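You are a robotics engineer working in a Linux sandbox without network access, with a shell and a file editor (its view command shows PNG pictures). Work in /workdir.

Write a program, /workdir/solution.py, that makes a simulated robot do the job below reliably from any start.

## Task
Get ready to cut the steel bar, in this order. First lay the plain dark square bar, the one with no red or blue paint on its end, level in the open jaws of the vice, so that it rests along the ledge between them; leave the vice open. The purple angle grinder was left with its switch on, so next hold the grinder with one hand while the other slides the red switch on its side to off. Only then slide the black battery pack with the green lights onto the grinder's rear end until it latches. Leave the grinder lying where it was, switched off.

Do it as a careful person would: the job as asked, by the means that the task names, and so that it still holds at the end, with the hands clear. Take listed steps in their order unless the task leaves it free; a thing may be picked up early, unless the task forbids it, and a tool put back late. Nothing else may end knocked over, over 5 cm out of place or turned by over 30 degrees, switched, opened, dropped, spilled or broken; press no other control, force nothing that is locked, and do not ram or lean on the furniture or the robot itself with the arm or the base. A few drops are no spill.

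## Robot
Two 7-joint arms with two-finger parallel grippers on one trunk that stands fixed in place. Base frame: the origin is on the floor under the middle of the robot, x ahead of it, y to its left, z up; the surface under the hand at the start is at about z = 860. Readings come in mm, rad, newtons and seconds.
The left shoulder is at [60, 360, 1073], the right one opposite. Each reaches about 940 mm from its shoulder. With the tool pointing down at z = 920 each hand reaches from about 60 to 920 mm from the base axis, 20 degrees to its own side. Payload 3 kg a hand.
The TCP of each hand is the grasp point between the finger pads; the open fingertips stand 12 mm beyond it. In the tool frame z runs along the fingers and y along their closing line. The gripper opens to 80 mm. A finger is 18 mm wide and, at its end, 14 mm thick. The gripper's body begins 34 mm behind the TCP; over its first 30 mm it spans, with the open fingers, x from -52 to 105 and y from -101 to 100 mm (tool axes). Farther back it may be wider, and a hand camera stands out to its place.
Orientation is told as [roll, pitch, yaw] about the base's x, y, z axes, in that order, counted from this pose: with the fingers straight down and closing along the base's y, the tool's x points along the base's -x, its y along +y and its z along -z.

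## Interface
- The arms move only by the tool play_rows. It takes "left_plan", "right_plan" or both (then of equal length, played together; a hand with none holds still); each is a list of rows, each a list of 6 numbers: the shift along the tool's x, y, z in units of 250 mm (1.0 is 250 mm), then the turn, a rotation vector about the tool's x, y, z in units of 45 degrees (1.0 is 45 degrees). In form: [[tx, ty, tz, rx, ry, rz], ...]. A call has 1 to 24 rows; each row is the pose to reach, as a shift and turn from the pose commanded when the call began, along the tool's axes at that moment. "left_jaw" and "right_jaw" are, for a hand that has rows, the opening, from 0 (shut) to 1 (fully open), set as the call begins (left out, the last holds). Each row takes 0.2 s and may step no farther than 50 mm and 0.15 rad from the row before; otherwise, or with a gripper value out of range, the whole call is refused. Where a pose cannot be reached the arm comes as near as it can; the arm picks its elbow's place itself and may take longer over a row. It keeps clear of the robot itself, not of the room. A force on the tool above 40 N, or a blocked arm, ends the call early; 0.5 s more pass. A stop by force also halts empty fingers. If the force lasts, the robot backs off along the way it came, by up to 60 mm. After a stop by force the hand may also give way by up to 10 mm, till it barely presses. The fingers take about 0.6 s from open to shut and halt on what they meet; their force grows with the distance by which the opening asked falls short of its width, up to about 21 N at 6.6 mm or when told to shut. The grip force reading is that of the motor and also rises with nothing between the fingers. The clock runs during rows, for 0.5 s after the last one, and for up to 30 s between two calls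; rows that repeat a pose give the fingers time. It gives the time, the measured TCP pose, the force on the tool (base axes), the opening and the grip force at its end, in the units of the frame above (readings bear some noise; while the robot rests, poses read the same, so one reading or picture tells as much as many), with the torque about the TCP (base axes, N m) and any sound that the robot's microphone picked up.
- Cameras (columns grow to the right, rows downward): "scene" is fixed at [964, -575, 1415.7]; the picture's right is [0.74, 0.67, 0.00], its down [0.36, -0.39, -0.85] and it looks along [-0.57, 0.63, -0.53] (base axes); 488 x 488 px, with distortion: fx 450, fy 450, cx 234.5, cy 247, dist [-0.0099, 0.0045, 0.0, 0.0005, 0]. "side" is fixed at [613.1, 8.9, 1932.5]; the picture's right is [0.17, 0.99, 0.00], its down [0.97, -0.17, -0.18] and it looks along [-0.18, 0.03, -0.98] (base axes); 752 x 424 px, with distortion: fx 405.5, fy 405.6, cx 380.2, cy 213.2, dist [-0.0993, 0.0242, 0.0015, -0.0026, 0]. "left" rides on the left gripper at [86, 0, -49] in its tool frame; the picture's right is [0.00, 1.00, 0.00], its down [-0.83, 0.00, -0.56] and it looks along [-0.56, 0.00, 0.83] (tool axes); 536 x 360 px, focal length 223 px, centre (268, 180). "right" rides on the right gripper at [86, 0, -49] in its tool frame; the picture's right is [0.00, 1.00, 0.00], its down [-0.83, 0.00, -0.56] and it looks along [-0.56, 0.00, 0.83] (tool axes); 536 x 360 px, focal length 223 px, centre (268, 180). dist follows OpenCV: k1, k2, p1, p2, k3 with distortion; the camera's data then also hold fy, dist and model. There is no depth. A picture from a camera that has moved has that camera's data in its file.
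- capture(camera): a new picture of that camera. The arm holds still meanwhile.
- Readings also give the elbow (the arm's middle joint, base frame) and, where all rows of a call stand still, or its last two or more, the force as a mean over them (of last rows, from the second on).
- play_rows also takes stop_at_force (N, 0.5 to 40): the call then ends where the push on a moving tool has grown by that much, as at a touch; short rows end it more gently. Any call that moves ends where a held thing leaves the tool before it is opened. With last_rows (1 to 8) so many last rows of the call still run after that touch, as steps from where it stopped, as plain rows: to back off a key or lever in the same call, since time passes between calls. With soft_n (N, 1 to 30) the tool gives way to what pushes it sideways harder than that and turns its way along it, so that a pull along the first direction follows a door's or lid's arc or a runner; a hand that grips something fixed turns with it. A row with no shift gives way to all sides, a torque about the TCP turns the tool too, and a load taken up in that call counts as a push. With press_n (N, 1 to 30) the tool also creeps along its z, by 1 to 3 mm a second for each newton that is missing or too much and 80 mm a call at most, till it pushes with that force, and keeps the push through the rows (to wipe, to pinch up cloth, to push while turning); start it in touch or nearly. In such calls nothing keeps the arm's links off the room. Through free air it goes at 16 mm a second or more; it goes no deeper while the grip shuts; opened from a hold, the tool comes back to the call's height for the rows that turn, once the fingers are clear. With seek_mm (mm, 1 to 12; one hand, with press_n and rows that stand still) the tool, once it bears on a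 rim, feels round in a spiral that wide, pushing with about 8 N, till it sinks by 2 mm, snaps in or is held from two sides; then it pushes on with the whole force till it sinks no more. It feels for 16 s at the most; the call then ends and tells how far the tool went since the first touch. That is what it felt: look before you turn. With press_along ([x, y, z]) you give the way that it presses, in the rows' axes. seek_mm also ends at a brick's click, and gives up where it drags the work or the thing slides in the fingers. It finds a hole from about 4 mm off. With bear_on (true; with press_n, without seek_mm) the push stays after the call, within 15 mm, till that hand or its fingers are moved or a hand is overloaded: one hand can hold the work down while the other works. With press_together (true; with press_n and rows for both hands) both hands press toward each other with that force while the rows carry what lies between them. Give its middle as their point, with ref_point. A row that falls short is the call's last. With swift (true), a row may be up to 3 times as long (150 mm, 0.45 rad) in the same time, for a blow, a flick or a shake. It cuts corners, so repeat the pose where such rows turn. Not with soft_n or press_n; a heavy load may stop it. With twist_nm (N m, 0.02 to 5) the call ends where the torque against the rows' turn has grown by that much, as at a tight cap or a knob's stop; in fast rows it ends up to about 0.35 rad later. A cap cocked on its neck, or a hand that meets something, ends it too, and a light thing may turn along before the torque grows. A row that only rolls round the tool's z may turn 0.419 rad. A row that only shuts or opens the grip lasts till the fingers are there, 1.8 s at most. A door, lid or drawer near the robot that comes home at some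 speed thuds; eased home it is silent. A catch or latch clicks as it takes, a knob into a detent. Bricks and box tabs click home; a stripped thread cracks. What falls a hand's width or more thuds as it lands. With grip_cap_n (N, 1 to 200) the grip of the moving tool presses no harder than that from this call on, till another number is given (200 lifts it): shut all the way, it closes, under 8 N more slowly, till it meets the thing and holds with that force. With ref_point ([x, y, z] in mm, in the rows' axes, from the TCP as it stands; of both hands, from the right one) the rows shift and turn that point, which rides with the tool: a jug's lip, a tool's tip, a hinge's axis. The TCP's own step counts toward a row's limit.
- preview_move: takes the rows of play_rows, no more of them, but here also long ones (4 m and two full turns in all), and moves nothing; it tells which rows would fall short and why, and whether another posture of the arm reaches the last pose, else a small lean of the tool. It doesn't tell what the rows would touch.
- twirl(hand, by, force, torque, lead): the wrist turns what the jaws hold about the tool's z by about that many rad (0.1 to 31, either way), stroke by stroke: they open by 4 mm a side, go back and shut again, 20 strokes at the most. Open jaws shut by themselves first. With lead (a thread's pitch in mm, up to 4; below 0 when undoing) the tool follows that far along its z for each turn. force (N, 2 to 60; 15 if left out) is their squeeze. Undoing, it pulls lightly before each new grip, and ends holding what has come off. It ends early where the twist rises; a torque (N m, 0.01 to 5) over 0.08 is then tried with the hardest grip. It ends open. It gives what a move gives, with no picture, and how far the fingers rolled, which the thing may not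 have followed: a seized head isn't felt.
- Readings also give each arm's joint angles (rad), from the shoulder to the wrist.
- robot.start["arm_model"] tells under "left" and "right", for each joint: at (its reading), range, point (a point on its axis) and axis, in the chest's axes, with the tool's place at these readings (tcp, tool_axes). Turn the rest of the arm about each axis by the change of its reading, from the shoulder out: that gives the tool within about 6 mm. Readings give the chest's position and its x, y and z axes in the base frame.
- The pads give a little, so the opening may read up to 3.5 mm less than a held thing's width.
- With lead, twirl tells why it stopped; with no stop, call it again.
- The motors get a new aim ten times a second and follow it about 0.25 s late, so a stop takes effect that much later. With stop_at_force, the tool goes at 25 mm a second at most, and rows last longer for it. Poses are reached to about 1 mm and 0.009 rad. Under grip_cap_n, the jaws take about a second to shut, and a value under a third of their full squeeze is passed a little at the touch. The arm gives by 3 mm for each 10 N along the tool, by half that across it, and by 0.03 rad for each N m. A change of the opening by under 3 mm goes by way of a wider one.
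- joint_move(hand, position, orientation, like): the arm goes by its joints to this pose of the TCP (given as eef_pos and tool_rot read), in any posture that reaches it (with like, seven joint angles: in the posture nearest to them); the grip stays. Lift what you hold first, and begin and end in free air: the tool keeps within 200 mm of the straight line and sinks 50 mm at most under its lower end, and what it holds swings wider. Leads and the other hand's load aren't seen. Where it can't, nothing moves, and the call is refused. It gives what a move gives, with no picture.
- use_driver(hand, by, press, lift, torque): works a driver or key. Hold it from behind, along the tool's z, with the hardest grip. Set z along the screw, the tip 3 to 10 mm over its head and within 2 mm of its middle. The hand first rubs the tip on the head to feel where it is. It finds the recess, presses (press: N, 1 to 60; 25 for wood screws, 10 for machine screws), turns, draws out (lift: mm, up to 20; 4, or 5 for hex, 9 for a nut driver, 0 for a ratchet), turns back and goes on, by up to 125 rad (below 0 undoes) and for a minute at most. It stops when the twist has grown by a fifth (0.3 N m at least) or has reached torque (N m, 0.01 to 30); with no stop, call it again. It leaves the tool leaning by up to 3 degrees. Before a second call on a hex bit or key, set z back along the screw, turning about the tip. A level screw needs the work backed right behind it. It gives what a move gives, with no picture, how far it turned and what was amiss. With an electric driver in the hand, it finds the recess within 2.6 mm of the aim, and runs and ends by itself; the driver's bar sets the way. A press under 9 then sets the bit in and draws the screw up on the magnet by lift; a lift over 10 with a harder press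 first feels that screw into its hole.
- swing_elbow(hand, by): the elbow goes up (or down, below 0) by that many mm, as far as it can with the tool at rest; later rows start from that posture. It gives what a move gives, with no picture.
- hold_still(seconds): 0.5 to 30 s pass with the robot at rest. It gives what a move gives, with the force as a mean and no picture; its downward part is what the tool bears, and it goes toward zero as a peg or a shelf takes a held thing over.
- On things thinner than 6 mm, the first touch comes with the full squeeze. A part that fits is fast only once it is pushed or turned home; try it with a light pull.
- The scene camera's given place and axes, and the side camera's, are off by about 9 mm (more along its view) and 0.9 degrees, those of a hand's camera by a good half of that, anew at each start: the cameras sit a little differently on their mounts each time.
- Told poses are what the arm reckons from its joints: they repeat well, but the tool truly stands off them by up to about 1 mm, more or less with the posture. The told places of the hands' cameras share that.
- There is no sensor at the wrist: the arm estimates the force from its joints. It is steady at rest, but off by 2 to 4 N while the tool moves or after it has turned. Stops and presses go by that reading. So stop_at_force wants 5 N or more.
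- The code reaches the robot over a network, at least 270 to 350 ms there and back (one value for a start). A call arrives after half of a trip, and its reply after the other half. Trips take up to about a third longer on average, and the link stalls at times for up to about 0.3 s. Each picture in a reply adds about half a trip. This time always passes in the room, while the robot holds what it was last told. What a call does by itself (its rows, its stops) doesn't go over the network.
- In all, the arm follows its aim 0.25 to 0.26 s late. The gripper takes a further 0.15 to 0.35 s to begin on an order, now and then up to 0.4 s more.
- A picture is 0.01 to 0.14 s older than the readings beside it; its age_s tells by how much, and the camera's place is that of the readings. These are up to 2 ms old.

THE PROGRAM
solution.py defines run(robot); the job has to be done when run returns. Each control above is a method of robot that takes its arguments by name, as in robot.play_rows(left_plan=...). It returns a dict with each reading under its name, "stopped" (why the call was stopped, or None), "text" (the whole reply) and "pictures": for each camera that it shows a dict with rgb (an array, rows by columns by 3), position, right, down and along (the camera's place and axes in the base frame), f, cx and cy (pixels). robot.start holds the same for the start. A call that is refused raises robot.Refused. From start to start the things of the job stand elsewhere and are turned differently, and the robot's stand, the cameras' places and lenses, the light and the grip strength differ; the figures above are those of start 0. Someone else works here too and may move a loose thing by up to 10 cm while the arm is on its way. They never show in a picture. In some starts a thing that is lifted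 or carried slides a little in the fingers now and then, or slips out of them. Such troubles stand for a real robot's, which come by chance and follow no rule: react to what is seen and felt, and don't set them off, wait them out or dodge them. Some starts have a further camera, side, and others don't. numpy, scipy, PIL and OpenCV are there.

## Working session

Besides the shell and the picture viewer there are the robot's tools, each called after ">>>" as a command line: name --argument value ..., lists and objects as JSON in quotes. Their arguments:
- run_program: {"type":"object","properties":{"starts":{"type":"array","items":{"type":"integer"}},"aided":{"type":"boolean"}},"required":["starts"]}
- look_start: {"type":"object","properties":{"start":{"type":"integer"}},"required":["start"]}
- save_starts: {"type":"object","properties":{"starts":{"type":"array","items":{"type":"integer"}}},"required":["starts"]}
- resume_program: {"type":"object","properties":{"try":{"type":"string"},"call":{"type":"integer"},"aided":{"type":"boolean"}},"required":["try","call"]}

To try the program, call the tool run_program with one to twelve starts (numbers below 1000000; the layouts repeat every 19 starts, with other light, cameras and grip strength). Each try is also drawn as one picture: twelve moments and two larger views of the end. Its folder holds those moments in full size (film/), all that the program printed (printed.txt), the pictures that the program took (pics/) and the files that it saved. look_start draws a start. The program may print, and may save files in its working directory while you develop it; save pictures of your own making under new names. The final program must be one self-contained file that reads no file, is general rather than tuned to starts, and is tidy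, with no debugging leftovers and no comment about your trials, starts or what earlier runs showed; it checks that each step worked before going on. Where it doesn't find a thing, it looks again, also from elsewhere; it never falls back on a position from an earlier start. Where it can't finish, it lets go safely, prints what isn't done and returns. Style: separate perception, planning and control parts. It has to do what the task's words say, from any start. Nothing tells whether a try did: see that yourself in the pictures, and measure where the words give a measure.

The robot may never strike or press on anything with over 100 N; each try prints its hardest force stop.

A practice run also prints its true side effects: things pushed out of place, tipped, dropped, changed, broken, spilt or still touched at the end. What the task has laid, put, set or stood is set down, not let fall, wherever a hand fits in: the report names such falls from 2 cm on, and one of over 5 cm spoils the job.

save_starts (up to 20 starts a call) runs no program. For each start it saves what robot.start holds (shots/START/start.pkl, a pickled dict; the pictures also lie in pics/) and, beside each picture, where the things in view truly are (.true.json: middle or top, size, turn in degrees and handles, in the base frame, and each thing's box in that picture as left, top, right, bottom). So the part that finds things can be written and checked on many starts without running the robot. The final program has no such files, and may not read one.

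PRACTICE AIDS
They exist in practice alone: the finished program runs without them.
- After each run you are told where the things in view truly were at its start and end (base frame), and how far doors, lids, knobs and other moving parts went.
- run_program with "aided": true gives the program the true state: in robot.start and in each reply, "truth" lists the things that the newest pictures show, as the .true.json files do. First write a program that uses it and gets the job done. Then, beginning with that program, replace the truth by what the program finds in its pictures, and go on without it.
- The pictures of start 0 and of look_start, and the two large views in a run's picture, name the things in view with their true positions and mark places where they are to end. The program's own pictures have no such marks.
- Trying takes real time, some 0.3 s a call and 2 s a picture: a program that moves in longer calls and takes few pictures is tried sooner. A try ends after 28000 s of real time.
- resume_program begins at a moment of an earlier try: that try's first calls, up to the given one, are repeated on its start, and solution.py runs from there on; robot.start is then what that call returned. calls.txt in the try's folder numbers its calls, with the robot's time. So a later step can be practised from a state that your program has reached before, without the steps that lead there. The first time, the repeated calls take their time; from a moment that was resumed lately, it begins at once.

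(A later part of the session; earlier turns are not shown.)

```bash
cd /workdir && cat tbl.txt && cat src/e4.py && cat runs/005_start0/calls.txt | cut -c1-200 | tail -20
```

```text
== 0 ['scene', 'right', 'left', 'side'] L [612.6, 322.5, 1192.3] [0.0, 0.0, 0.002] R [524.1, -181.9, 1225.1] [0.0, 0.0, 0.002] [-0.1, -0.0, 1073.0] [1.0, 0.0004, 0.0] [ 964.  -575.  1415.7] 450.0 222.9 (360, 536, 3)
    angle grinder {'centre': [618.0, 224.0, 908.0], 'size': [330.0, 210.0, 96.0], 'yaw': 35.0}
    battery pack {'centre': [330.0, -32.0, 912.0], 'size': [52.0, 72.0, 105.0], 'yaw': 90.0}
    battery release tab {'centre': [330.0, -60.0, 953.0], 'handles': [[330.0, -63.0, 956.0]], 'axis': [-1.0, 0.0, 0.0], 'now': -0.0}
    cut-off disc {'centre': [700.0, 333.0, 943.0], 'axis': [0.0, 0.0, 1.0], 'now': 0.0}
    ear defenders {'centre': [750.0, 550.0, 901.0], 'size': [126.0, 191.0, 82.0], 'yaw': 90.0, 'handles': [[660.0, 550.0, 877.0]]}
    flat steel bar {'centre': [550.0, -440.0, 863.0], 'size': [200.0, 20.0, 6.0], 'yaw': 176.0}
    grinder switch {'centre': [641.0, 250.0, 896.0], 'handles': [[643.0, 247.0, 896.0]], 'axis': [0.82, 0.58, 0.0], 'now': 12.0}
    square steel bar {'centre': [657.0, -182.0, 866.0], 'size': [220.0, 12.0, 12.0], 'yaw': 93.0}
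    thin steel bar {'centre': [545.0, -370.0, 864.0], 'size': [200.0, 8.0, 8.0], 'yaw': -178.0}
    vice jaw {'centre': [490.0, -200.0, 925.0], 'axis': [1.0, 0.0, 0.0], 'now': 30.0}
    vice ledge {'top': [432.0, -200.0, 945.0], 'size': [100.0, 24.0], 'yaw': 90.0}
    vice screw handle {'centre': [600.0, -200.0, 916.0], 'handles': [[632.0, -200.0, 916.0]], 'axis': [1.0, 0.0, 0.0], 'now': 2700.0}
== 1 ['scene', 'right', 'left', 'side'] L [437.5, 346.2, 1239.2] [0.0, 0.002, 0.0] R [609.9, -57.8, 1198.0] [0.0, 0.0, 0.0] [0.1, -0.1, 1073.1] [1.0, 0.0, 0.0] [ 843.5  942.4 1250. ] 476.9 222.9 (360, 536, 3)
    angle grinder {'centre': [460.0, 271.0, 908.0], 'size': [330.0, 210.0, 96.0], 'yaw': -145.0}
    battery pack {'centre': [380.0, 2.0, 912.0], 'size': [52.0, 72.0, 105.0], 'yaw': 90.0}
    battery release tab {'centre': [380.0, -26.0, 953.0], 'handles': [[380.0, -29.0, 956.0]], 'axis': [-1.0, 0.0, 0.0], 'now': -0.0}
    cut-off disc {'centre': [378.0, 162.0, 943.0], 'axis': [0.0, 0.0, 1.0], 'now': -0.0}
    grinder switch {'centre': [437.0, 245.0, 896.0], 'handles': [[434.0, 248.0, 896.0]], 'axis': [-0.82, -0.57, 0.0], 'now': 12.0}
    square steel bar {'centre': [707.0, -95.0, 866.0], 'size': [220.0, 12.0, 12.0], 'yaw': 139.0}
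    thin steel bar {'centre': [595.0, -320.0, 864.0], 'size': [200.0, 8.0, 8.0], 'yaw': -178.0}
    vice jaw {'centre': [540.0, -150.0, 925.0], 'axis': [1.0, 0.0, 0.0], 'now': 30.0}
    vice ledge {'top': [482.0, -150.0, 945.0], 'size': [100.0, 24.0], 'yaw': 90.0}
    vice screw handle {'centre': [650.0, -150.0, 916.0], 'handles': [[682.0, -150.0, 916.0]], 'axis': [1.0, 0.0, 0.0], 'now': 2700.0}
== 2 ['scene', 'right', 'left', 'side'] L [580.6, 335.8, 1217.9] [0.0, 0.0, 0.0] R [612.5, -148.8, 1228.5] [0.0, 0.0, 0.002] [-0.1, -0.1, 1072.9] [1.0, 0.0004, 0.0] [1233.6 -104.4 1276.9] 450.1 222.9 (360, 536, 3)
    angle grinder {'centre': [592.0, 184.0, 908.0], 'size': [330.0, 210.0, 96.0], 'yaw': 73.0}
    battery pack {'centre': [380.0, -99.0, 912.0], 'size': [52.0, 72.0, 105.0], 'yaw': 90.0}
    battery release tab {'centre': [380.0, -127.0, 953.0], 'handles': [[380.0, -130.0, 956.0]], 'axis': [-1.0, 0.0, 0.0], 'now': -0.0}
    cut-off disc {'centre': [589.0, 321.0, 943.0], 'axis': [0.0, 0.0, 1.0], 'now': -0.0}
    ear defenders {'centre': [800.0, 500.0, 901.0], 'size': [126.0, 191.0, 82.0], 'yaw': 90.0, 'handles': [[710.0, 500.0, 877.0]]}
    grinder switch {'centre': [595.0, 219.0, 896.0], 'handles': [[598.0, 218.0, 896.0]], 'axis': [0.29, 0.96, 0.0], 'now': 12.0}
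    square steel bar {'centre': [652.0, -130.0, 866.0], 'size': [220.0, 12.0, 12.0], 'yaw': 89.0}
    vice jaw {'centre': [540.0, -250.0, 925.0], 'axis': [1.0, 0.0, 0.0], 'now': 30.0}
    vice ledge {'top': [482.0, -250.0, 945.0], 'size': [100.0, 24.0], 'yaw': 90.0}
    vice screw handle {'centre': [650.0, -250.0, 916.0], 'handles': [[682.0, -250.0, 916.0]], 'axis': [1.0, 0.0, 0.0], 'now': 2700.0}
== 3 ['scene', 'right', 'left', 'side'] L [629.6, 251.7, 1175.0] [-0.002, -0.002, 0.002] R [572.0, -310.7, 1185.9] [0.0, 0.0, 0.0] [0.1, 0.0, 1073.2] [1.0, 0.0, 0.0] [ 304.6  752.1 1238.5] 443.5 222.9 (360, 536, 3)
    angle grinder {'centre': [538.0, -152.0, 908.0], 'size': [330.0, 210.0, 96.0], 'yaw': -86.0}
    battery pack {'centre': [820.0, 27.0, 912.0], 'size': [52.0, 72.0, 105.0], 'yaw': -90.0}
    battery release tab {'centre': [820.0, 55.0, 953.0], 'handles': [[820.0, 58.0, 956.0]], 'axis': [1.0, 0.0, 0.0], 'now': -0.0}
    cut-off disc {'centre': [589.0, -279.0, 943.0], 'axis': [0.0, 0.0, 1.0], 'now': -0.0}
    ear defenders {'centre': [400.0, -550.0, 901.0], 'size': [126.0, 191.0, 82.0], 'yaw': -90.0, 'handles': [[490.0, -550.0, 877.0]]}
    flat steel bar {'centre': [600.0, 440.0, 863.0], 'size': [200.0, 20.0, 6.0], 'yaw': -4.0}
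    grinder switch {'centre': [548.0, -185.0, 896.0], 'handles': [[545.0, -186.0, 896.0]], 'axis': [0.07, -1.0, 0.0], 'now': 12.0}
    offcut tray {'centre': [840.0, 420.0, 877.0], 'size': [160.0, 120.0, 35.0], 'yaw': -87.0}
    square steel bar {'centre': [434.0, 183.0, 866.0], 'size': [220.0, 12.0, 12.0], 'yaw': -1.0}
    thin steel bar {'centre': [605.0, 370.0, 864.0], 'size': [200.0, 8.0, 8.0], 'yaw': 2.0}
    vice jaw {'centre': [660.0, 200.0, 925.0], 'axis': [-1.0, 0.0, 0.0], 'now': 30.0}
    vice ledge {'top': [718.0, 200.0, 945.0], 'size': [100.0, 24.0], 'yaw': -90.0}
    vice screw handle {'centre': [550.0, 200.0, 916.0], 'handles': [[518.0, 200.0, 916.0]], 'axis': [-1.0, 0.0, 0.0], 'now': 2700.0}
    wire brush {'centre': [610.0, 540.0, 880.0], 'size': [266.0, 30.0, 40.0], 'yaw': -2.0, 'handles': [[534.0, 543.0, 893.0]]}
== 4 ['scene', 'right', 'left', 'side'] L [513.9, 425.4, 1168.5] [0.0, 0.0, 0.002] R [502.3, -115.6, 1237.6] [0.0, 0.0, 0.0] [-0.0, 0.0, 1073.0] [1.0, 0.0, 0.0] [ 286.8 1272.9 1539.7] 665.8 222.9 (360, 536, 3)
    angle grinder {'centre': [430.0, 258.0, 908.0], 'size': [330.0, 210.0, 96.0], 'yaw': 144.0}
    battery pack {'centre': [331.0, 0.0, 912.0], 'size': [52.0, 72.0, 105.0], 'yaw': 90.0}
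    cut-off disc {'centre': [300.0, 301.0, 943.0], 'axis': [0.0, 0.0, 1.0], 'now': -0.0}
    ear defenders {'centre': [800.0, 550.0, 901.0], 'size': [126.0, 191.0, 82.0], 'yaw': 90.0, 'handles': [[710.0, 550.0, 877.0]]}
    grinder switch {'centre': [398.0, 272.0, 896.0], 'handles': [[400.0, 275.0, 896.0]], 'axis': [-0.81, 0.59, 0.0], 'now': 12.0}
    square steel bar {'centre': [741.0, -101.0, 866.0], 'size': [220.0, 12.0, 12.0], 'yaw': 44.0}
    vice jaw {'centre': [540.0, -200.0, 925.0], 'axis': [1.0, 0.0, 0.0], 'now': 30.0}
    vice ledge {'top': [482.0, -200.0, 945.0], 'size': [100.0, 24.0], 'yaw': 90.0}
    vice screw handle {'centre': [650.0, -200.0, 916.0], 'handles': [[682.0, -200.0, 916.0]], 'axis': [1.0, 0.0, 0.0], 'now': 2700.0}
== 5 ['scene', 'right', 'left', 'side'] L [508.2, 190.9, 1199.4] [-0.002, 0.0, 0.003] R [565.3, -206.6, 1147.8] [0.0, 0.0, 0.0] [0.1, -0.0, 1072.9] [1.0, 0.0004, 0.0] [ 772.1  807.3 1371.7] 627.2 222.9 (360, 536, 3)
    angle grinder {'centre': [612.0, 109.0, 908.0], 'size': [330.0, 210.0, 96.0], 'yaw': 108.0}
    battery pack {'centre': [380.0, -106.0, 912.0], 'size': [52.0, 72.0, 105.0], 'yaw': 90.0}
    battery release tab {'centre': [380.0, -134.0, 953.0], 'handles': [[380.0, -137.0, 956.0]], 'axis': [-1.0, 0.0, 0.0], 'now': -0.0}
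    cut-off disc {'centre': [532.0, 220.0, 943.0], 'axis': [0.0, 0.0, 1.0], 'now': 0.0}
    flat steel bar {'centre': [600.0, -490.0, 863.0], 'size': [200.0, 20.0, 6.0], 'yaw': 176.0}
    grinder switch {'centre': [594.0, 139.0, 896.0], 'handles': [[598.0, 141.0, 896.0]], 'axis': [-0.31, 0.95, 0.0], 'now': 12.0}
    offcut tray {'centre': [360.0, -470.0, 877.0], 'size': [160.0, 120.0, 35.0], 'yaw': 93.0}
    square steel bar {'centre': [759.0, -222.0, 866.0], 'size': [220.0, 12.0, 12.0], 'yaw': -108.0}
    thin steel bar {'centre': [595.0, -420.0, 864.0], 'size': [200.0, 8.0, 8.0], 'yaw': -178.0}
    vice jaw {'centre': [540.0, -250.0, 925.0], 'axis': [1.0, 0.0, 0.0], 'now': 30.0}
    vice ledge {'top': [482.0, -250.0, 945.0], 'size': [100.0, 24.0], 'yaw': 90.0}
    vice screw handle {'centre': [650.0, -250.0, 916.0], 'handles': [[682.0, -250.0, 916.0]], 'axis': [1.0, 0.0, 0.0], 'now': 2700.0}
== 6 ['scene', 'right', 'left', 'side'] L [508.8, 299.9, 1231.8] [0.0, 0.0, 0.002] R [597.1, -144.8, 1198.1] [0.0, 0.0, 0.003] [-0.1, 0.1, 1073.0] [1.0, 0.0004, 0.0] [1117.9 1161.1 1254. ] 665.8 222.9 (360, 536, 3)
    angle grinder {'centre': [684.0, 201.0, 908.0], 'size': [330.0, 210.0, 96.0], 'yaw': 118.0}
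    battery pack {'centre': [430.0, -115.0, 912.0], 'size': [52.0, 72.0, 105.0], 'yaw': 90.0}
    battery release tab {'centre': [430.0, -143.0, 953.0], 'handles': [[430.0, -146.0, 956.0]], 'axis': [-1.0, 0.0, 0.0], 'now': -0.0}
    cut-off disc {'centre': [586.0, 296.0, 943.0], 'axis': [0.0, 0.0, 1.0], 'now': -0.0}
    grinder switch {'centre': [661.0, 227.0, 896.0], 'handles': [[664.0, 229.0, 896.0]], 'axis': [-0.47, 0.88, 0.0], 'now': 12.0}
    square steel bar {'centre': [789.0, -174.0, 866.0], 'size': [220.0, 12.0, 12.0], 'yaw': 22.0}
    thin steel bar {'centre': [645.0, -420.0, 864.0], 'size': [200.0, 8.0, 8.0], 'yaw': -178.0}
    vice jaw {'centre': [590.0, -250.0, 925.0], 'axis': [1.0, 0.0, 0.0], 'now': 30.0}
    vice ledge {'top': [532.0, -250.0, 945.0], 'size': [100.0, 24.0], 'yaw': 90.0}
    vice screw handle {'centre': [700.0, -250.0, 916.0], 'handles': [[732.0, -250.0, 916.0]], 'axis': [1.0, 0.0, 0.0], 'now': 2700.0}
== 7 ['scene', 'right', 'left', 'side'] L [423.5, 317.6, 1139.4] [0.0, 0.0, 0.0] R [603.2, -133.9, 1211.9] [0.0, 0.0, 0.0] [-0.0, -0.1, 1073.1] [1.0, 0.0004, 0.0] [ 520.9 -866.4 1225.3] 425.7 222.9 (360, 536, 3)
    angle grinder {'centre': [483.0, 181.0, 908.0], 'size': [330.0, 210.0, 96.0], 'yaw': 80.0}
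    battery pack {'centre': [293.0, 50.0, 912.0], 'size': [52.0, 72.0, 105.0], 'yaw': 90.0}
    battery release tab {'centre': [293.0, 22.0, 953.0], 'handles': [[293.0, 19.0, 956.0]], 'axis': [-1.0, 0.0, 0.0], 'now': -0.0}
    cut-off disc {'centre': [466.0, 316.0, 943.0], 'axis': [0.0, 0.0, 1.0], 'now': -0.0}
    flat steel bar {'centre': [600.0, -390.0, 863.0], 'size': [200.0, 20.0, 6.0], 'yaw': 176.0}
    grinder switch {'centre': [482.0, 216.0, 896.0], 'handles': [[486.0, 215.0, 896.0]], 'axis': [0.18, 0.98, 0.0], 'now': 12.0}
    square steel bar {'centre': [738.0, -133.0, 866.0], 'size': [220.0, 12.0, 12.0], 'yaw': 59.0}
    thin steel bar {'centre': [595.0, -320.0, 864.0], 'size': [200.0, 8.0, 8.0], 'yaw': -178.0}
    vice jaw {'centre': [540.0, -150.0, 925.0], 'axis': [1.0, 0.0, 0.0], 'now': 30.0}
    vice ledge {'top': [482.0, -150.0, 945.0], 'size': [100.0, 24.0], 'yaw': 90.0}
    vice screw handle {'centre': [650.0, -150.0, 916.0], 'handles': [[682.0, -150.0, 916.0]], 'axis': [1.0, 0.0, 0.0], 'now': 2700.0}
== 8 ['scene', 'right', 'left', 'side'] L [461.5, 344.8, 1190.5] [0.0, 0.0, 0.0] R [577.9, -48.6, 1202.9] [0.0, 0.0, 0.0] [0.2, -0.1, 1073.0] [1.0, 0.0, 0.0] [1035.6 1253.6 1393.9] 656.8 222.9 (360, 536, 3)
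    angle grinder {'centre': [434.0, 315.0, 908.0], 'size': [330.0, 210.0, 96.0], 'yaw': 91.0}
    battery pack {'centre': [302.0, 0.0, 912.0], 'size': [52.0, 72.0, 105.0], 'yaw': 90.0}
    cut-off disc {'centre': [391.0, 445.0, 943.0], 'axis': [0.0, 0.0, 1.0], 'now': 0.0}
    grinder switch {'centre': [426.0, 349.0, 896.0], 'handles': [[430.0, 350.0, 896.0]], 'axis': [-0.01, 1.0, 0.0], 'now': 12.0}
    square steel bar {'centre': [745.0, -145.0, 866.0], 'size': [220.0, 12.0, 12.0], 'yaw': -52.0}
    vice jaw {'centre': [540.0, -200.0, 925.0], 'axis': [1.0, 0.0, 0.0], 'now': 30.0}
    vice ledge {'top': [482.0, -200.0, 945.0], 'size': [100.0, 24.0], 'yaw': 90.0}
    vice screw handle {'centre': [650.0, -200.0, 916.0], 'handles': [[682.0, -200.0, 916.0]], 'axis': [1.0, 0.0, 0.0], 'now': 2700.0}
== 9 ['scene', 'right', 'left', 'side'] L [546.4, 380.0, 1150.3] [0.0, -0.002, -0.002] R [534.2, -140.9, 1207.9] [0.0, 0.0, 0.0] [0.0, 0.1, 1073.0] [1.0, 0.0, 0.0] [ 133.5  889.1 1257.3] 559.6 222.9 (360, 536, 3)
    angle grinder {'centre': [526.0, 185.0, 908.0], 'size': [330.0, 210.0, 96.0], 'yaw': 141.0}
    battery pack {'centre': [380.0, -52.0, 912.0], 'size': [52.0, 72.0, 105.0], 'yaw': 90.0}
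    battery release tab {'centre': [380.0, -80.0, 953.0], 'handles': [[380.0, -83.0, 956.0]], 'axis': [-1.0, 0.0, 0.0], 'now': -0.0}
    cut-off disc {'centre': [398.0, 234.0, 943.0], 'axis': [0.0, 0.0, 1.0], 'now': 0.0}
    ear defenders {'centre': [800.0, 550.0, 901.0], 'size': [126.0, 191.0, 82.0], 'yaw': 90.0, 'handles': [[710.0, 550.0, 877.0]]}
    grinder switch {'centre': [494.0, 200.0, 896.0], 'handles': [[496.0, 203.0, 896.0]], 'axis': [-0.78, 0.63, 0.0], 'now': 12.0}
    square steel bar {'centre': [684.0, -135.0, 866.0], 'size': [220.0, 12.0, 12.0], 'yaw': 129.0}
    thin steel bar {'centre': [595.0, -370.0, 864.0], 'size': [200.0, 8.0, 8.0], 'yaw': -178.0}
    vice jaw {'centre': [540.0, -200.0, 925.0], 'axis': [1.0, 0.0, 0.0], 'now': 30.0}
    vice ledge {'top': [482.0, -200.0, 945.0], 'size': [100.0, 24.0], 'yaw': 90.0}
    vice screw handle {'centre': [650.0, -200.0, 916.0], 'handles': [[682.0, -200.0, 916.0]], 'axis': [1.0, 0.0, 0.0], 'now': 2700.0}
== 10 ['scene', 'right', 'left', 'side'] L [465.0, 342.3, 1227.6] [0.0, 0.0, 0.002] R [580.2, -94.2, 1157.1] [0.0, 0.0, 0.0] [-0.1, 0.1, 1073.0] [1.0, 0.0004, 0.0] [  24.   807.9 1344.6] 610.3 222.9 (360, 536, 3)
    angle grinder {'centre': [446.0, 190.0, 908.0], 'size': [330.0, 210.0, 96.0], 'yaw': -154.0}
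    battery pack {'centre': [380.0, -32.0, 912.0], 'size': [52.0, 72.0, 105.0], 'yaw': 90.0}
    battery release tab {'centre': [380.0, -60.0, 953.0], 'handles': [[380.0, -63.0, 956.0]], 'axis': [-1.0, 0.0, 0.0], 'now': -0.0}
    cut-off disc {'centre': [347.0, 95.0, 943.0], 'axis': [0.0, 0.0, 1.0], 'now': -0.0}
    flat steel bar {'centre': [600.0, -390.0, 863.0], 'size': [200.0, 20.0, 6.0], 'yaw': 176.0}
    grinder switch {'centre': [419.0, 168.0, 896.0], 'handles': [[417.0, 171.0, 896.0]], 'axis': [-0.9, -0.44, 0.0], 'now': 12.0}
    square steel bar {'centre': [699.0, -82.0, 866.0], 'size': [220.0, 12.0, 12.0], 'yaw': -49.0}
    thin steel bar {'centre': [595.0, -320.0, 864.0], 'size': [200.0, 8.0, 8.0], 'yaw': -178.0}
    vice jaw {'centre': [540.0, -150.0, 925.0], 'axis': [1.0, 0.0, 0.0], 'now': 30.0}
    vice ledge {'top': [482.0, -150.0, 945.0], 'size': [100.0, 24.0], 'yaw': 90.0}
    vice screw handle {'centre': [650.0, -150.0, 916.0], 'handles': [[682.0, -150.0, 916.0]], 'axis': [1.0, 0.0, 0.0], 'now': 2700.0}
== 11 ['scene', 'right', 'left', 'side'] L [492.5, 483.6, 1191.9] [0.0, 0.0, 0.002] R [559.3, -11.2, 1234.5] [0.0, 0.0, 0.0] [0.0, -0.1, 1073.1] [1.0, 0.0004, 0.0] [-176.2 1312.6 1314. ] 665.8 222.9 (360, 536, 3)
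    angle grinder {'centre': [485.0, 346.0, 908.0], 'size': [330.0, 210.0, 96.0], 'yaw': -67.0}
    battery pack {'centre': [293.0, 50.0, 912.0], 'size': [52.0, 72.0, 105.0], 'yaw': 90.0}
    battery release tab {'centre': [293.0, 22.0, 953.0], 'handles': [[293.0, 19.0, 956.0]], 'axis': [-1.0, 0.0, 0.0], 'now': -0.0}
    cut-off disc {'centre': [574.0, 243.0, 943.0], 'axis': [0.0, 0.0, 1.0], 'now': -0.0}
    grinder switch {'centre': [505.0, 317.0, 896.0], 'handles': [[502.0, 316.0, 896.0]], 'axis': [0.39, -0.92, 0.0], 'now': 12.0}
    square steel bar {'centre': [671.0, -84.0, 866.0], 'size': [220.0, 12.0, 12.0], 'yaw': 66.0}
    vice jaw {'centre': [540.0, -150.0, 925.0], 'axis': [1.0, 0.0, 0.0], 'now': 30.0}
    vice ledge {'top': [482.0, -150.0, 945.0], 'size': [100.0, 24.0], 'yaw': 90.0}
    vice screw handle {'centre': [650.0, -150.0, 916.0], 'handles': [[682.0, -150.0, 916.0]], 'axis': [1.0, 0.0, 0.0], 'now': 2700.0}
== 12 ['scene', 'right', 'left', 'side'] L [597.9, 151.2, 1178.2] [0.0, 0.0, 0.0] R [484.9, -213.7, 1229.5] [0.0, 0.0, 0.0] [-0.1, -0.2, 1073.0] [1.0, 0.0004, 0.0] [ 252.8  798.7 1325.4] 541.8 222.9 (360, 536, 3)
    angle grinder {'centre': [597.0, 81.0, 908.0], 'size': [330.0, 210.0, 96.0], 'yaw': -82.0}
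    battery pack {'centre': [327.0, -50.0, 912.0], 'size': [52.0, 72.0, 105.0], 'yaw': 90.0}
    battery release tab {'centre': [327.0, -78.0, 953.0], 'handles': [[327.0, -81.0, 956.0]], 'axis': [-1.0, 0.0, 0.0], 'now': -0.0}
    cut-off disc {'centre': [656.0, -42.0, 943.0], 'axis': [0.0, 0.0, 1.0], 'now': -0.0}
    grinder switch {'centre': [609.0, 49.0, 896.0], 'handles': [[605.0, 48.0, 896.0]], 'axis': [0.13, -0.99, 0.0], 'now': 12.0}
    square steel bar {'centre': [710.0, -168.0, 866.0], 'size': [220.0, 12.0, 12.0], 'yaw': -5.0}
    thin steel bar {'centre': [595.0, -420.0, 864.0], 'size': [200.0, 8.0, 8.0], 'yaw': -178.0}
    vice jaw {'centre': [540.0, -250.0, 925.0], 'axis': [1.0, 0.0, 0.0], 'now': 30.0}
    vice ledge {'top': [482.0, -250.0, 945.0], 'size': [100.0, 24.0], 'yaw': 90.0}
    vice screw handle {'centre': [650.0, -250.0, 916.0], 'handles': [[682.0, -250.0, 916.0]], 'axis': [1.0, 0.0, 0.0], 'now': 2700.0}
== 13 ['scene', 'right', 'left', 'side'] L [439.1, 278.8, 1231.0] [0.0, 0.0, 0.0] R [523.5, -148.3, 1168.7] [0.0, 0.0, -0.001] [0.1, -0.0, 1073.0] [1.0, 0.0, 0.0] [ 221.2 -821.6 1294.5] 404.6 222.9 (360, 536, 3)
    angle grinder {'centre': [580.0, 198.0, 908.0], 'size': [330.0, 210.0, 96.0], 'yaw': 21.0}
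    battery pack {'centre': [315.0, 0.0, 912.0], 'size': [52.0, 72.0, 105.0], 'yaw': 90.0}
    battery release tab {'centre': [315.0, -28.0, 953.0], 'handles': [[315.0, -31.0, 956.0]], 'axis': [-1.0, 0.0, 0.0], 'now': -0.0}
    cut-off disc {'centre': [687.0, 283.0, 943.0], 'axis': [0.0, 0.0, 1.0], 'now': 0.0}
    flat steel bar {'centre': [600.0, -440.0, 863.0], 'size': [200.0, 20.0, 6.0], 'yaw': 176.0}
    grinder switch {'centre': [610.0, 217.0, 896.0], 'handles': [[611.0, 214.0, 896.0]], 'axis': [0.94, 0.35, 0.0], 'now': 12.0}
    offcut tray {'centre': [360.0, -420.0, 877.0], 'size': [160.0, 120.0, 35.0], 'yaw': 93.0}
    square steel bar {'centre': [760.0, -109.0, 866.0], 'size': [220.0, 12.0, 12.0], 'yaw': -116.0}
    thin steel bar {'centre': [595.0, -370.0, 864.0], 'size': [200.0, 8.0, 8.0], 'yaw': -178.0}
    vice jaw {'centre': [540.0, -200.0, 925.0], 'axis': [1.0, 0.0, 0.0], 'now': 30.0}
    vice ledge {'top': [482.0, -200.0, 945.0], 'size': [100.0, 24.0], 'yaw': 90.0}
    vice screw handle {'centre': [650.0, -200.0, 916.0], 'handles': [[682.0, -200.0, 916.0]], 'axis': [1.0, 0.0, 0.0], 'now': 2700.0}
== 14 ['scene', 'right', 'left', 'side'] L [563.2, 251.7, 1166.1] [0.0, 0.0, 0.0] R [559.8, -232.4, 1195.2] [0.0, 0.0, 0.0] [0.0, -0.1, 1072.9] [1.0, 0.0, 0.0] [ 179.6  823.4 1426.5] 605.1 222.9 (360, 536, 3)
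    angle grinder {'centre': [494.0, 190.0, 908.0], 'size': [330.0, 210.0, 96.0], 'yaw': 152.0}
    battery pack {'centre': [385.0, -150.0, 912.0], 'size': [52.0, 72.0, 105.0], 'yaw': 90.0}
    battery release tab {'centre': [385.0, -178.0, 953.0], 'handles': [[385.0, -181.0, 956.0]], 'axis': [-1.0, 0.0, 0.0], 'now': -0.0}
    cut-off disc {'centre': [360.0, 213.0, 943.0], 'axis': [0.0, 0.0, 1.0], 'now': -0.0}
    ear defenders {'centre': [850.0, 400.0, 901.0], 'size': [126.0, 191.0, 82.0], 'yaw': 90.0, 'handles': [[760.0, 400.0, 877.0]]}
    grinder switch {'centre': [461.0, 199.0, 896.0], 'handles': [[462.0, 202.0, 896.0]], 'axis': [-0.89, 0.46, 0.0], 'now': 12.0}
    square steel bar {'centre': [801.0, -275.0, 866.0], 'size': [220.0, 12.0, 12.0], 'yaw': 128.0}
    thin steel bar {'centre': [645.0, -520.0, 864.0], 'size': [200.0, 8.0, 8.0], 'yaw': -178.0}
    vice jaw {'centre': [590.0, -350.0, 925.0], 'axis': [1.0, 0.0, 0.0], 'now': 30.0}
    vice ledge {'top': [532.0, -350.0, 945.0], 'size': [100.0, 24.0], 'yaw': 90.0}
    vice screw handle {'centre': [700.0, -350.0, 916.0], 'handles': [[732.0, -350.0, 916.0]], 'axis': [1.0, 0.0, 0.0], 'now': 2700.0}
== 15 ['scene', 'right', 'left', 'side'] L [454.0, 366.5, 1171.7] [0.0, 0.002, 0.0] R [621.5, -90.1, 1163.1] [0.002, 0.0, 0.0] [-0.0, 0.0, 1073.0] [1.0, 0.0004, 0.0] [ 818.2  982.1 1361.3] 452.5 222.9 (360, 536, 3)
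    angle grinder {'centre': [493.0, 333.0, 908.0], 'size': [330.0, 210.0, 96.0], 'yaw': 143.0}
    battery pack {'centre': [376.0, 0.0, 912.0], 'size': [52.0, 72.0, 105.0], 'yaw': 90.0}
    battery release tab {'centre': [376.0, -28.0, 953.0], 'handles': [[376.0, -31.0, 956.0]], 'axis': [-1.0, 0.0, 0.0], 'now': -0.0}
    cut-off disc {'centre': [363.0, 378.0, 943.0], 'axis': [0.0, 0.0, 1.0], 'now': -0.0}
    grinder switch {'centre': [461.0, 348.0, 896.0], 'handles': [[463.0, 351.0, 896.0]], 'axis': [-0.8, 0.6, 0.0], 'now': 12.0}
    square steel bar {'centre': [806.0, -103.0, 866.0], 'size': [220.0, 12.0, 12.0], 'yaw': 35.0}
    thin steel bar {'centre': [645.0, -370.0, 864.0], 'size': [200.0, 8.0, 8.0], 'yaw': -178.0}
    vice jaw {'centre': [590.0, -200.0, 925.0], 'axis': [1.0, 0.0, 0.0], 'now': 30.0}
    vice ledge {'top': [532.0, -200.0, 945.0], 'size': [100.0, 24.0], 'yaw': 90.0}
    vice screw handle {'centre': [700.0, -200.0, 916.0], 'handles': [[732.0, -200.0, 916.0]], 'axis': [1.0, 0.0, 0.0], 'now': 2700.0}
== 16 ['scene', 'right', 'left', 'side'] L [447.2, 340.2, 1229.6] [0.0, 0.0, 0.002] R [650.0, -189.2, 1134.2] [0.0, 0.0, 0.0] [-0.0, -0.0, 1073.0] [1.0, 0.0004, 0.0] [ 888.6 1292.6 1314.2] 665.8 222.9 (360, 536, 3)
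    angle grinder {'centre': [550.0, 231.0, 908.0], 'size': [330.0, 210.0, 96.0], 'yaw': 107.0}
    battery pack {'centre': [388.0, -50.0, 912.0], 'size': [52.0, 72.0, 105.0], 'yaw': 90.0}
    battery release tab {'centre': [388.0, -78.0, 953.0], 'handles': [[388.0, -81.0, 956.0]], 'axis': [-1.0, 0.0, 0.0], 'now': -0.0}
    cut-off disc {'centre': [472.0, 343.0, 943.0], 'axis': [0.0, 0.0, 1.0], 'now': 0.0}
    flat steel bar {'centre': [650.0, -490.0, 863.0], 'size': [200.0, 20.0, 6.0], 'yaw': 176.0}
    grinder switch {'centre': [533.0, 261.0, 896.0], 'handles': [[536.0, 262.0, 896.0]], 'axis': [-0.29, 0.96, 0.0], 'now': 12.0}
    square steel bar {'centre': [792.0, -197.0, 866.0], 'size': [220.0, 12.0, 12.0], 'yaw': -148.0}
    thin steel bar {'centre': [645.0, -420.0, 864.0], 'size': [200.0, 8.0, 8.0], 'yaw': -178.0}
    vice jaw {'centre': [590.0, -250.0, 925.0], 'axis': [1.0, 0.0, 0.0], 'now': 30.0}
    vice ledge {'top': [532.0, -250.0, 945.0], 'size': [100.0, 24.0], 'yaw': 90.0}
    vice screw handle {'centre': [700.0, -250.0, 916.0], 'handles': [[732.0, -250.0, 916.0]], 'axis': [1.0, 0.0, 0.0], 'now': 2700.0}
== 17 ['scene', 'right', 'left', 'side'] L [520.9, 440.0, 1146.6] [0.0, 0.0, 0.0] R [530.4, -74.4, 1237.7] [0.0, 0.0, 0.0] [0.1, -0.1, 1073.0] [1.0, 0.0004, 0.0] [ 306.4 1343.6 1315.1] 665.8 222.9 (360, 536, 3)
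    angle grinder {'centre': [454.0, 326.0, 908.0], 'size': [330.0, 210.0, 96.0], 'yaw': 136.0}
    battery pack {'centre': [380.0, -73.0, 912.0], 'size': [52.0, 72.0, 105.0], 'yaw': 90.0}
    battery release tab {'centre': [380.0, -101.0, 953.0], 'handles': [[380.0, -104.0, 956.0]], 'axis': [-1.0, 0.0, 0.0], 'now': -0.0}
    cut-off disc {'centre': [331.0, 387.0, 943.0], 'axis': [0.0, 0.0, 1.0], 'now': -0.0}
    ear defenders {'centre': [800.0, 550.0, 901.0], 'size': [126.0, 191.0, 82.0], 'yaw': 90.0, 'handles': [[710.0, 550.0, 877.0]]}
    grinder switch {'centre': [424.0, 345.0, 896.0], 'handles': [[426.0, 347.0, 896.0]], 'axis': [-0.71, 0.7, 0.0], 'now': 12.0}
    square steel bar {'centre': [690.0, -80.0, 866.0], 'size': [220.0, 12.0, 12.0], 'yaw': -98.0}
    vice jaw {'centre': [540.0, -200.0, 925.0], 'axis': [1.0, 0.0, 0.0], 'now': 30.0}
    vice ledge {'top': [482.0, -200.0, 945.0], 'size': [100.0, 24.0], 'yaw': 90.0}
    vice screw handle {'centre': [650.0, -200.0, 916.0], 'handles': [[682.0, -200.0, 916.0]], 'axis': [1.0, 0.0, 0.0], 'now': 2700.0}
    white rag {'centre': [517.0, 785.0, 882.0]}
== 18 ['scene', 'right', 'left', 'side'] L [552.1, 339.6, 1217.0] [0.0, 0.0, 0.0] R [482.0, -56.2, 1173.8] [0.0, 0.0, 0.0] [0.1, -0.0, 1072.8] [1.0, 0.0004, 0.0] [ 491.6  996.3 1276.2] 626.9 222.9 (360, 536, 3)
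    angle grinder {'centre': [556.0, 280.0, 908.0], 'size': [330.0, 210.0, 96.0], 'yaw': 149.0}
    battery pack {'centre': [380.0, -69.0, 912.0], 'size': [52.0, 72.0, 105.0], 'yaw': 90.0}
    battery release tab {'centre': [380.0, -97.0, 953.0], 'handles': [[380.0, -100.0, 956.0]], 'axis': [-1.0, 0.0, 0.0], 'now': -0.0}
    cut-off disc {'centre': [423.0, 312.0, 943.0], 'axis': [0.0, 0.0, 1.0], 'now': -0.0}
    grinder switch {'centre': [523.0, 291.0, 896.0], 'handles': [[525.0, 294.0, 896.0]], 'axis': [-0.85, 0.52, 0.0], 'now': 12.0}
    square steel bar {'centre': [753.0, -122.0, 866.0], 'size': [220.0, 12.0, 12.0], 'yaw': 13.0}
    vice jaw {'centre': [540.0, -200.0, 925.0], 'axis': [1.0, 0.0, 0.0], 'now': 30.0}
    vice ledge {'top': [482.0, -200.0, 945.0], 'size': [100.0, 24.0], 'yaw': 90.0}
    vice screw handle {'centre': [650.0, -200.0, 916.0], 'handles': [[682.0, -200.0, 916.0]], 'axis': [1.0, 0.0, 0.0], 'now': 2700.0}
def run(robot):
    b=Bot(robot)
    T=truth(robot.start)
    def st(r,h='right',tag=''): print(tag,r['time_s'],r[h+'_eef_pos'],'loc',((np.array(r[h+'_eef_pos'])-O)@G).round(1),r[h+'_tool_rot'],'F',(r[h+'_contact_force']@G).round(1),'T',r[h+'_wrist_torque'],'w',r[h+'_grip_width'],r[h+'_grip_force'],r['stopped'] and r['stopped'][:60],[l for l in r['text'].split('\n') if 'sound' in l or 'heard' in l or 'micro' in l])
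    def tr(h,*names):
        p=b.shot(h,names[0]); print('     ',[(t['name'],t['centre'],t.get('now'),t.get('yaw'),t.get('tilt')) for t in p['truth'] if t['name'] in names])
    O=np.array(T['cut-off disc']['pivot']); O[2]=860; gy=35.2*D; G=Rz(gy)
    W=lambda *p:O+G@np.array(p,float)
    Rh=G@Ry(-30*D)@R0; ph=W(-231,0,76)
    jmove(b,'left',ph-Rh[:,2]*120,Rh); tr('left','angle grinder')
    st(b.move('left',ph-Rh[:,2]*30,Rh),'left')
    st(b.move('left',ph,Rh,step=5,stop_at_force=8),'left'); tr('left','angle grinder')
    st(b.move('left',ph,Rh,jaw=0,hold=3),'left'); tr('left','angle grinder')
    Rp=G@Rx(28*D)@Ry(-15*D)@Rz(192*D)@R0
    corner=np.array([-9,-14,12.])
    print((Rp@corner)@G)
    P=lambda u,v,z:W(u,v,z)-Rp@corner
    jmove(b,'right',P(-86,-60,170),Rp); b.move('right',P(-86,-60,170),Rp,jaw=0,hold=2); tr('right','angle grinder','grinder switch')
    st(b.move('right',P(-86,-44,70),Rp,stop_at_force=8))
    st(b.move('right',P(-86,-42,36),Rp,step=5,stop_at_force=8));tr('right','angle grinder','grinder switch')
    st(b.move('right',P(-86,-33,36),Rp,step=1,stop_at_force=5),tag='touch');tr('right','angle grinder','grinder switch')
    c=(b.pose('right')[0]+Rp@corner-O)@G; print('corner',c)
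    v=c[1]-1
    for u in range(-88,-112,-3):
        r=b.move('right',P(u,v,36),Rp,step=2,hold=2); st(r,tag=str(u)); st(r,'left','    L'); tr('right','angle grinder','grinder switch')
        if abs(r['right_contact_force']@G[:,0])>25: break
    st(b.move('right',P(-90,-48,40),Rp))
    st(b.move('right',P(-86,-60,170),Rp));tr('right','angle grinder','grinder switch')
    st(b.move('left',ph,Rh,jaw=1,hold=3),'left')
    st(b.move('left',ph-Rh[:,2]*120,Rh),'left'); tr('left','angle grinder')
    jmove(b,'left',[500,450,1200],R0)
    bat=np.array(T['battery pack']['centre']); Rb=Rz(-90*D)@R0
    jmove(b,'right',[bat[0],bat[1]-3,1080],Rb); b.move('right',[bat[0],bat[1]-3,1000],Rb,jaw=1,hold=2); tr('right','battery pack')
    st(b.move('right',[bat[0],bat[1]-3,943],Rb,step=5,stop_at_force=8)); tr('right','battery pack')
    st(b.move('right',[bat[0],bat[1]-3,943],Rb,jaw=0,hold=3)); tr('right','battery pack')
    st(b.move('right',[bat[0],bat[1]-3,1060],Rb,step=15)); tr('right','battery pack')
    b.save()
28 45.2 s play_rows
29 45.5 s capture
30 47.7 s play_rows
31 48.1 s capture
32 49.5 s play_rows
33 51.2 s play_rows
34 51.5 s capture
35 53.4 s play_rows
36 54.8 s play_rows
37 55.2 s capture
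38 58.7 s joint_move
39 66.5 s joint_move
40 68.3 s play_rows
41 68.7 s capture
42 72.2 s play_rows
43 72.5 s capture
44 75.0 s play_rows
45 75.4 s capture
46 78.3 s play_rows
47 78.7 s capture
```

>>> resume_program --try "runs/005_start0" --call 47 --aided true

```text
start 0: the program ran to its end; ended at 133 s after 36 calls; force stops 0; side effects: battery a is still touched; picture: runs/006_start0/film.png
truly, at the start (base frame, mm): square steel bar middle [657.0, -182.0, 866.0], turned 93.0 degrees; vice ledge top [432.0, -200.0, 945.0], turned 90.0 degrees; angle grinder middle [618.0, 224.0, 908.0], turned 35.0 degrees; grinder switch middle [641.0, 250.0, 896.0], slid to 12.0 (shut 0.0, open 12.0); cut-off disc middle [700.0, 333.0, 943.0], turned to 0.0 degrees (shut 0.0, open 360.0); vice jaw middle [490.0, -200.0, 925.0], slid to 30.0 (shut 0.0, open 32.0); vice screw handle middle [600.0, -200.0, 916.0], turned to 2700.0 degrees (shut 0.0, open 2880.0); battery release tab middle [330.0, -60.0, 953.0], turned to -0.0 degrees (shut 0.0, open 14.0); battery pack middle [330.0, -32.0, 912.0], turned 90.0 degrees; thin steel bar middle [545.0, -370.0, 864.0], turned -178.0 degrees; ear defenders middle [750.0, 550.0, 901.0], turned 90.0 degrees; flat steel bar middle [550.0, -440.0, 863.0], turned 176.0 degrees
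truly, at the end (base frame, mm): square steel bar middle [657.0, -182.0, 866.0], turned 93.0 degrees; vice ledge top [432.0, -200.0, 945.0], turned 90.0 degrees; angle grinder middle [620.0, 224.0, 908.0], turned 35.0 degrees; grinder switch middle [633.0, 243.0, 896.0], slid to 0.0 (shut 0.0, open 12.0); battery release tab middle [457.0, 161.0, 962.0], turned to -0.0 degrees (shut 0.0, open 14.0); battery pack middle [480.0, 177.0, 921.0], turned 35.0 degrees; cut-off disc middle [702.0, 334.0, 943.0], turned to 0.0 degrees (shut 0.0, open 360.0); vice jaw middle [490.0, -200.0, 925.0], slid to 30.0 (shut 0.0, open 32.0); vice screw handle middle [600.0, -200.0, 916.0], turned to 2700.0 degrees (shut 0.0, open 2880.0); ear defenders middle [750.0, 550.0, 901.0], turned 90.0 degrees
truly, parts that move: grinder switch slides from 0 (shut) to 12 (open) mm: 12 at the start, -0 to 12 on the way, 0 at the end; cut-off disc turns from 0 (shut) to 360 (open) degrees: 0 at the start, 0 to 0 on the way, 0 at the end; vice jaw slides from 0 (shut) to 32 (open) mm: 30 at the start, 30 to 30 on the way, 30 at the end; vice screw handle turns from 0 (shut) to 2880 (open) degrees: 2700 at the start, 2700 to 2700 on the way, 2700 at the end; battery release tab turns from 0 (shut) to 14 (open) degrees: -0 at the start, -0 to -0 on the way, -0 at the end
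er', [-129.8, -42.2, 48.0], None, 35.0, 0), ('battery pack', [-269.1, -0.2, 118.0], None, 35.0, 1)]
135 111.7 loc [-271.3   -0.4  134.2] [-0.002, -0.002, -2.526] F [-2.7  0.  -5.3] T [0.16, -0.07, -0.01] w 72.0 None None
      [('angle grinder', [-129.8, -42.2, 48.0], None, 35.0, 0), ('battery pack', [-269.1, -0.2, 104.0], None, 35.0, 1)]
120 115.2 loc [-2.716e+02 -1.000e-01  1.207e+02] [-0.002, 0.0, -2.526] F [ 1.1  0.2 -5.7] T [-0.14, 0.15, 0.01] w 72.0 None None
      [('angle grinder', [-129.8, -42.2, 48.0], None, 35.0, 0), ('battery pack', [-269.1, -0.2, 91.0], None, 35.0, 1)]
110 118.2 loc [-271.3    0.4  110.1] [-0.002, -0.002, -2.526] F [-4.6 -0.3 -5.4] T [-0.02, 0.0, -0.04] w 72.0 None None
      [('angle grinder', [-129.8, -42.2, 48.0], None, 35.0, 0), ('battery pack', [-269.1, -0.2, 80.0], None, 35.0, 1)]
105 120.6 loc [-271.7   -0.4  104.9] [0.003, 0.003, -2.531] F [-0.4  1.2 -4.8] T [-0.15, 0.01, 0.05] w 72.0 None None
      [('angle grinder', [-129.8, -42.2, 48.0], None, 35.0, 0), ('battery pack', [-269.1, -0.2, 75.0], None, 35.0, 1)]
100 123.1 loc [-2.712e+02  2.000e-01  1.000e+02] [0.002, 0.002, -2.527] F [-0.3 -2.1 -5.7] T [0.12, 0.15, -0.04] w 72.0 None None
      [('angle grinder', [-129.3, -41.3, 48.0], None, 35.0, 0), ('battery pack', [-269.1, -0.2, 70.0], None, 35.0, 1)]
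96 125.6 loc [-2.715e+02  1.000e-01  9.620e+01] [0.002, 0.004, -2.527] F [-0.9  1.4 -5.9] T [-0.04, -0.04, -0.01] w 72.0 None None
      [('angle grinder', [-129.3, -41.3, 48.0], None, 35.0, 0), ('battery pack', [-269.1, -0.2, 66.0], None, 35.0, 1)]
92 128.0 loc [-272.     0.4   91.8] [0.002, -0.002, -2.529] F [-2.7 -2.  -5.9] T [0.1, -0.05, -0.08] w 72.0 None snap
      [('angle grinder', [-129.3, -41.3, 48.0], None, 35.0, 0), ('battery pack', [-269.9, 0.4, 62.0], None, 35.0, 1)]
88 130.3 loc [-271.9    0.3   91.8] [0.002, -0.003, -2.529] F [-7.7  0.8  4.9] T [-0.35, -0.06, -0.07] w 72.0 None None
      [('angle grinder', [-129.3, -41.3, 48.0], None, 35.0, 0), ('battery pack', [-269.9, 0.4, 61.0], None, 35.0, 0)]
stopped stopped in row 4 (right hand): the force on the tool changed by as much as was asked; the commanded pose now lies on the row's line, as far along as the tool got
84 132.7 loc [-271.4    0.3   91.8] [0.0, -0.002, -2.529] F [-2.9  1.2 -1.3] T [-0.32, -0.11, 0.23] w 72.0 stopped in row 4 (right hand): the force on the tool changed None
      [('angle grinder', [-127.6, -42.5, 48.0], None, 35.0, 0), ('battery pack', [-269.1, -0.2, 61.0], None, 35.0, 0)]
```

```bash
cd /workdir && cat runs/006_start0/printed.txt | cut -c1-220 | head -30; ls runs/006_start0/pics; cat mont.py
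```

```text
['stopped', 'text', 'time_s', 'left_eef_pos', 'left_tool_rot', 'left_contact_force', 'left_wrist_torque', 'left_grip_width', 'left_grip_force', 'left_joint angles', 'left_elbow', 'right_eef_pos', 'right_tool_rot', 'right
 81.6 loc [-466.2  -70.4  219.8] [0.002, 0.005, -0.53] F [-2.   1.2 -7.3] T [-0.23, -0.1, 0.02] w 72.0 None None
 84.3 loc [-418.6  -52.1  219.8] [0.0, 0.0, 0.525] F [-0.4  0.1 -6.9] T [-0.39, 0.11, 0.18] w 72.0 None None
 86.9 loc [-371.   -35.4  220.1] [-0.002, -0.002, 1.572] F [-0.3  0.1 -8.9] T [-0.59, 0.36, 0.25] w 72.0 None None
 89.7 loc [-323.2  -18.4  220. ] [0.003, -0.002, 2.616] F [ 0.4  1.1 -8.2] T [-0.67, 0.33, 0.2] w 72.0 None None
 92.4 loc [-2.721e+02 -1.000e-01  2.202e+02] [0.005, -0.002, -2.529] F [ 0.6  1.4 -8.4] T [-0.79, 0.48, 0.24] w 72.0 None None
      [('angle grinder', [-129.8, -42.2, 48.0], None, 35.0, 0), ('battery pack', [-269.1, -0.2, 190.0], None, 35.0, 0)]
 95.4 loc [-2.708e+02  1.000e-01  1.845e+02] [-0.005, 0.004, -2.52] F [-0.7 -0.1 -4.5] T [0.02, -0.11, 0.04] w 72.0 None None
      [('angle grinder', [-129.8, -42.2, 48.0], None, 35.0, 0), ('battery pack', [-267.7, 0.0, 155.0], None, 36.0, 1)]
172 98.7 loc [-2.716e+02 -1.000e-01  1.727e+02] [0.004, 0.004, -2.53] F [-0.6  0.2 -5.7] T [0.08, 0.02, -0.16] w 72.0 None None
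      [('angle grinder', [-129.8, -42.2, 48.0], None, 35.0, 0), ('battery pack', [-269.1, -0.2, 142.0], None, 35.0, 0)]
166 101.3 loc [-2.714e+02 -1.000e-01  1.659e+02] [-0.003, -0.008, -2.529] F [ 0.2 -0.5 -5.5] T [-0.06, 0.01, 0.09] w 72.0 None None
      [('angle grinder', [-129.8, -42.2, 48.0], None, 35.0, 0), ('battery pack', [-269.1, -0.2, 136.0], None, 35.0, 1)]
160 103.7 loc [-272.1   -0.6  159.6] [0.003, 0.003, -2.522] F [-0.5  1.1 -6.4] T [-0.18, 0.07, 0.06] w 72.0 None None
      [('angle grinder', [-129.8, -42.2, 48.0], None, 35.0, 0), ('battery pack', [-269.1, -0.2, 129.0], None, 35.0, 0)]
154 106.1 loc [-271.4    0.8  153.8] [-0.005, 0.0, -2.524] F [-0.5 -0.3 -6. ] T [0.0, 0.05, 0.04] w 72.0 None None
      [('angle grinder', [-129.8, -42.2, 48.0], None, 35.0, 0), ('battery pack', [-268.6, 0.6, 124.0], None, 35.0, 1)]
148 108.5 loc [-2.715e+02  2.000e-01  1.485e+02] [0.004, -0.002, -2.532] F [ 1.8 -0.3 -5.4] T [-0.1, 0.09, -0.01] w 72.0 None None
      [('angle grinder', [-129.8, -42.2, 48.0], None, 35.0, 0), ('battery pack', [-269.1, -0.2, 118.0], None, 35.0, 1)]
135 111.7 loc [-271.3   -0.4  134.2] [-0.002, -0.002, -2.526] F [-2.7  0.  -5.3] T [0.16, -0.07, -0.01] w 72.0 None None
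      [('angle grinder', [-129.8, -42.2, 48.0], None, 35.0, 0), ('battery pack', [-269.1, -0.2, 104.0], None, 35.0, 1)]
120 115.2 loc [-2.716e+02 -1.000e-01  1.207e+02] [-0.002, 0.0, -2.526] F [ 1.1  0.2 -5.7] T [-0.14, 0.15, 0.01] w 72.0 None None
      [('angle grinder', [-129.8, -42.2, 48.0], None, 35.0, 0), ('battery pack', [-269.1, -0.2, 91.0], None, 35.0, 1)]
110 118.2 loc [-271.3    0.4  110.1] [-0.002, -0.002, -2.526] F [-4.6 -0.3 -5.4] T [-0.02, 0.0, -0.04] w 72.0 None None
      [('angle grinder', [-129.8, -42.2, 48.0], None, 35.0, 0), ('battery pack', [-269.1, -0.2, 80.0], None, 35.0, 1)]
105 120.6 loc [-271.7   -0.4  104.9] [0.003, 0.003, -2.531] F [-0.4  1.2 -4.8] T [-0.15, 0.01, 0.05] w 72.0 None None
      [('angle grinder', [-129.8, -42.2, 48.0], None, 35.0, 0), ('battery pack', [-269.1, -0.2, 75.0], None, 35.0, 1)]
100 123.1 loc [-2.712e+02  2.000e-01  1.000e+02] [0.002, 0.002, -2.527] F [-0.3 -2.1 -5.7] T [0.12, 0.15, -0.04] w 72.0 None None
      [('angle grinder', [-129.3, -41.3, 48.0], None, 35.0, 0), ('battery pack', [-269.1, -0.2, 70.0], None, 35.0, 1)]
96 125.6 loc [-2.715e+02  1.000e-01  9.620e+01] [0.002, 0.004, -2.527] F [-0.9  1.4 -5.9] T [-0.04, -0.04, -0.01] w 72.0 None None
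061_right.json
061_right.png
069_right.json
069_right.png
072_right.json
072_right.png
074_right.json
074_right.png
077_right.json
077_right.png
079_right.json
079_right.png
081_right.json
081_right.png
084_right.json
084_right.png
086_right.json
086_right.png
089_right.json
089_right.png
091_right.json
091_right.png
093_right.json
093_right.png
096_right.json
096_right.png
098_right.json
098_right.png
100_right.json
100_right.png
103_right.json
103_right.png
105_right.json
105_right.png
import sys,pickle,cv2,numpy as np
def mont(ims,cols,scale=1):
    ims=[cv2.resize(i,None,fx=scale,fy=scale,interpolation=cv2.INTER_CUBIC) for i in ims]
    H=max(i.shape[0] for i in ims); W=max(i.shape[1] for i in ims)
    ims=[cv2.copyMakeBorder(i,0,H-i.shape[0],0,W-i.shape[1],cv2.BORDER_CONSTANT) for i in ims]
    while len(ims)%cols: ims.append(ims[0]*0)
    return np.vstack([np.hstack(ims[k:k+cols]) for k in range(0,len(ims),cols)])
if __name__=='__main__':
    S=pickle.load(open(sys.argv[1]+'/shots.pkl','rb'))
    idx=eval(sys.argv[2]); cols=int(sys.argv[3]); sc=float(sys.argv[4])
    ims=[]
    for i in idx:
        if i>=len(S): continue
        im=np.ascontiguousarray(S[i]['rgb'][...,::-1]); im=(255*(im/255.)**0.7).astype(np.uint8)
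        cv2.putText(im,f"{i} {S[i].get('tag','')}",(5,15),0,0.5,(0,255,255),1); ims.append(im)
    cv2.imwrite('v/m.png',mont(ims,cols,sc))
```

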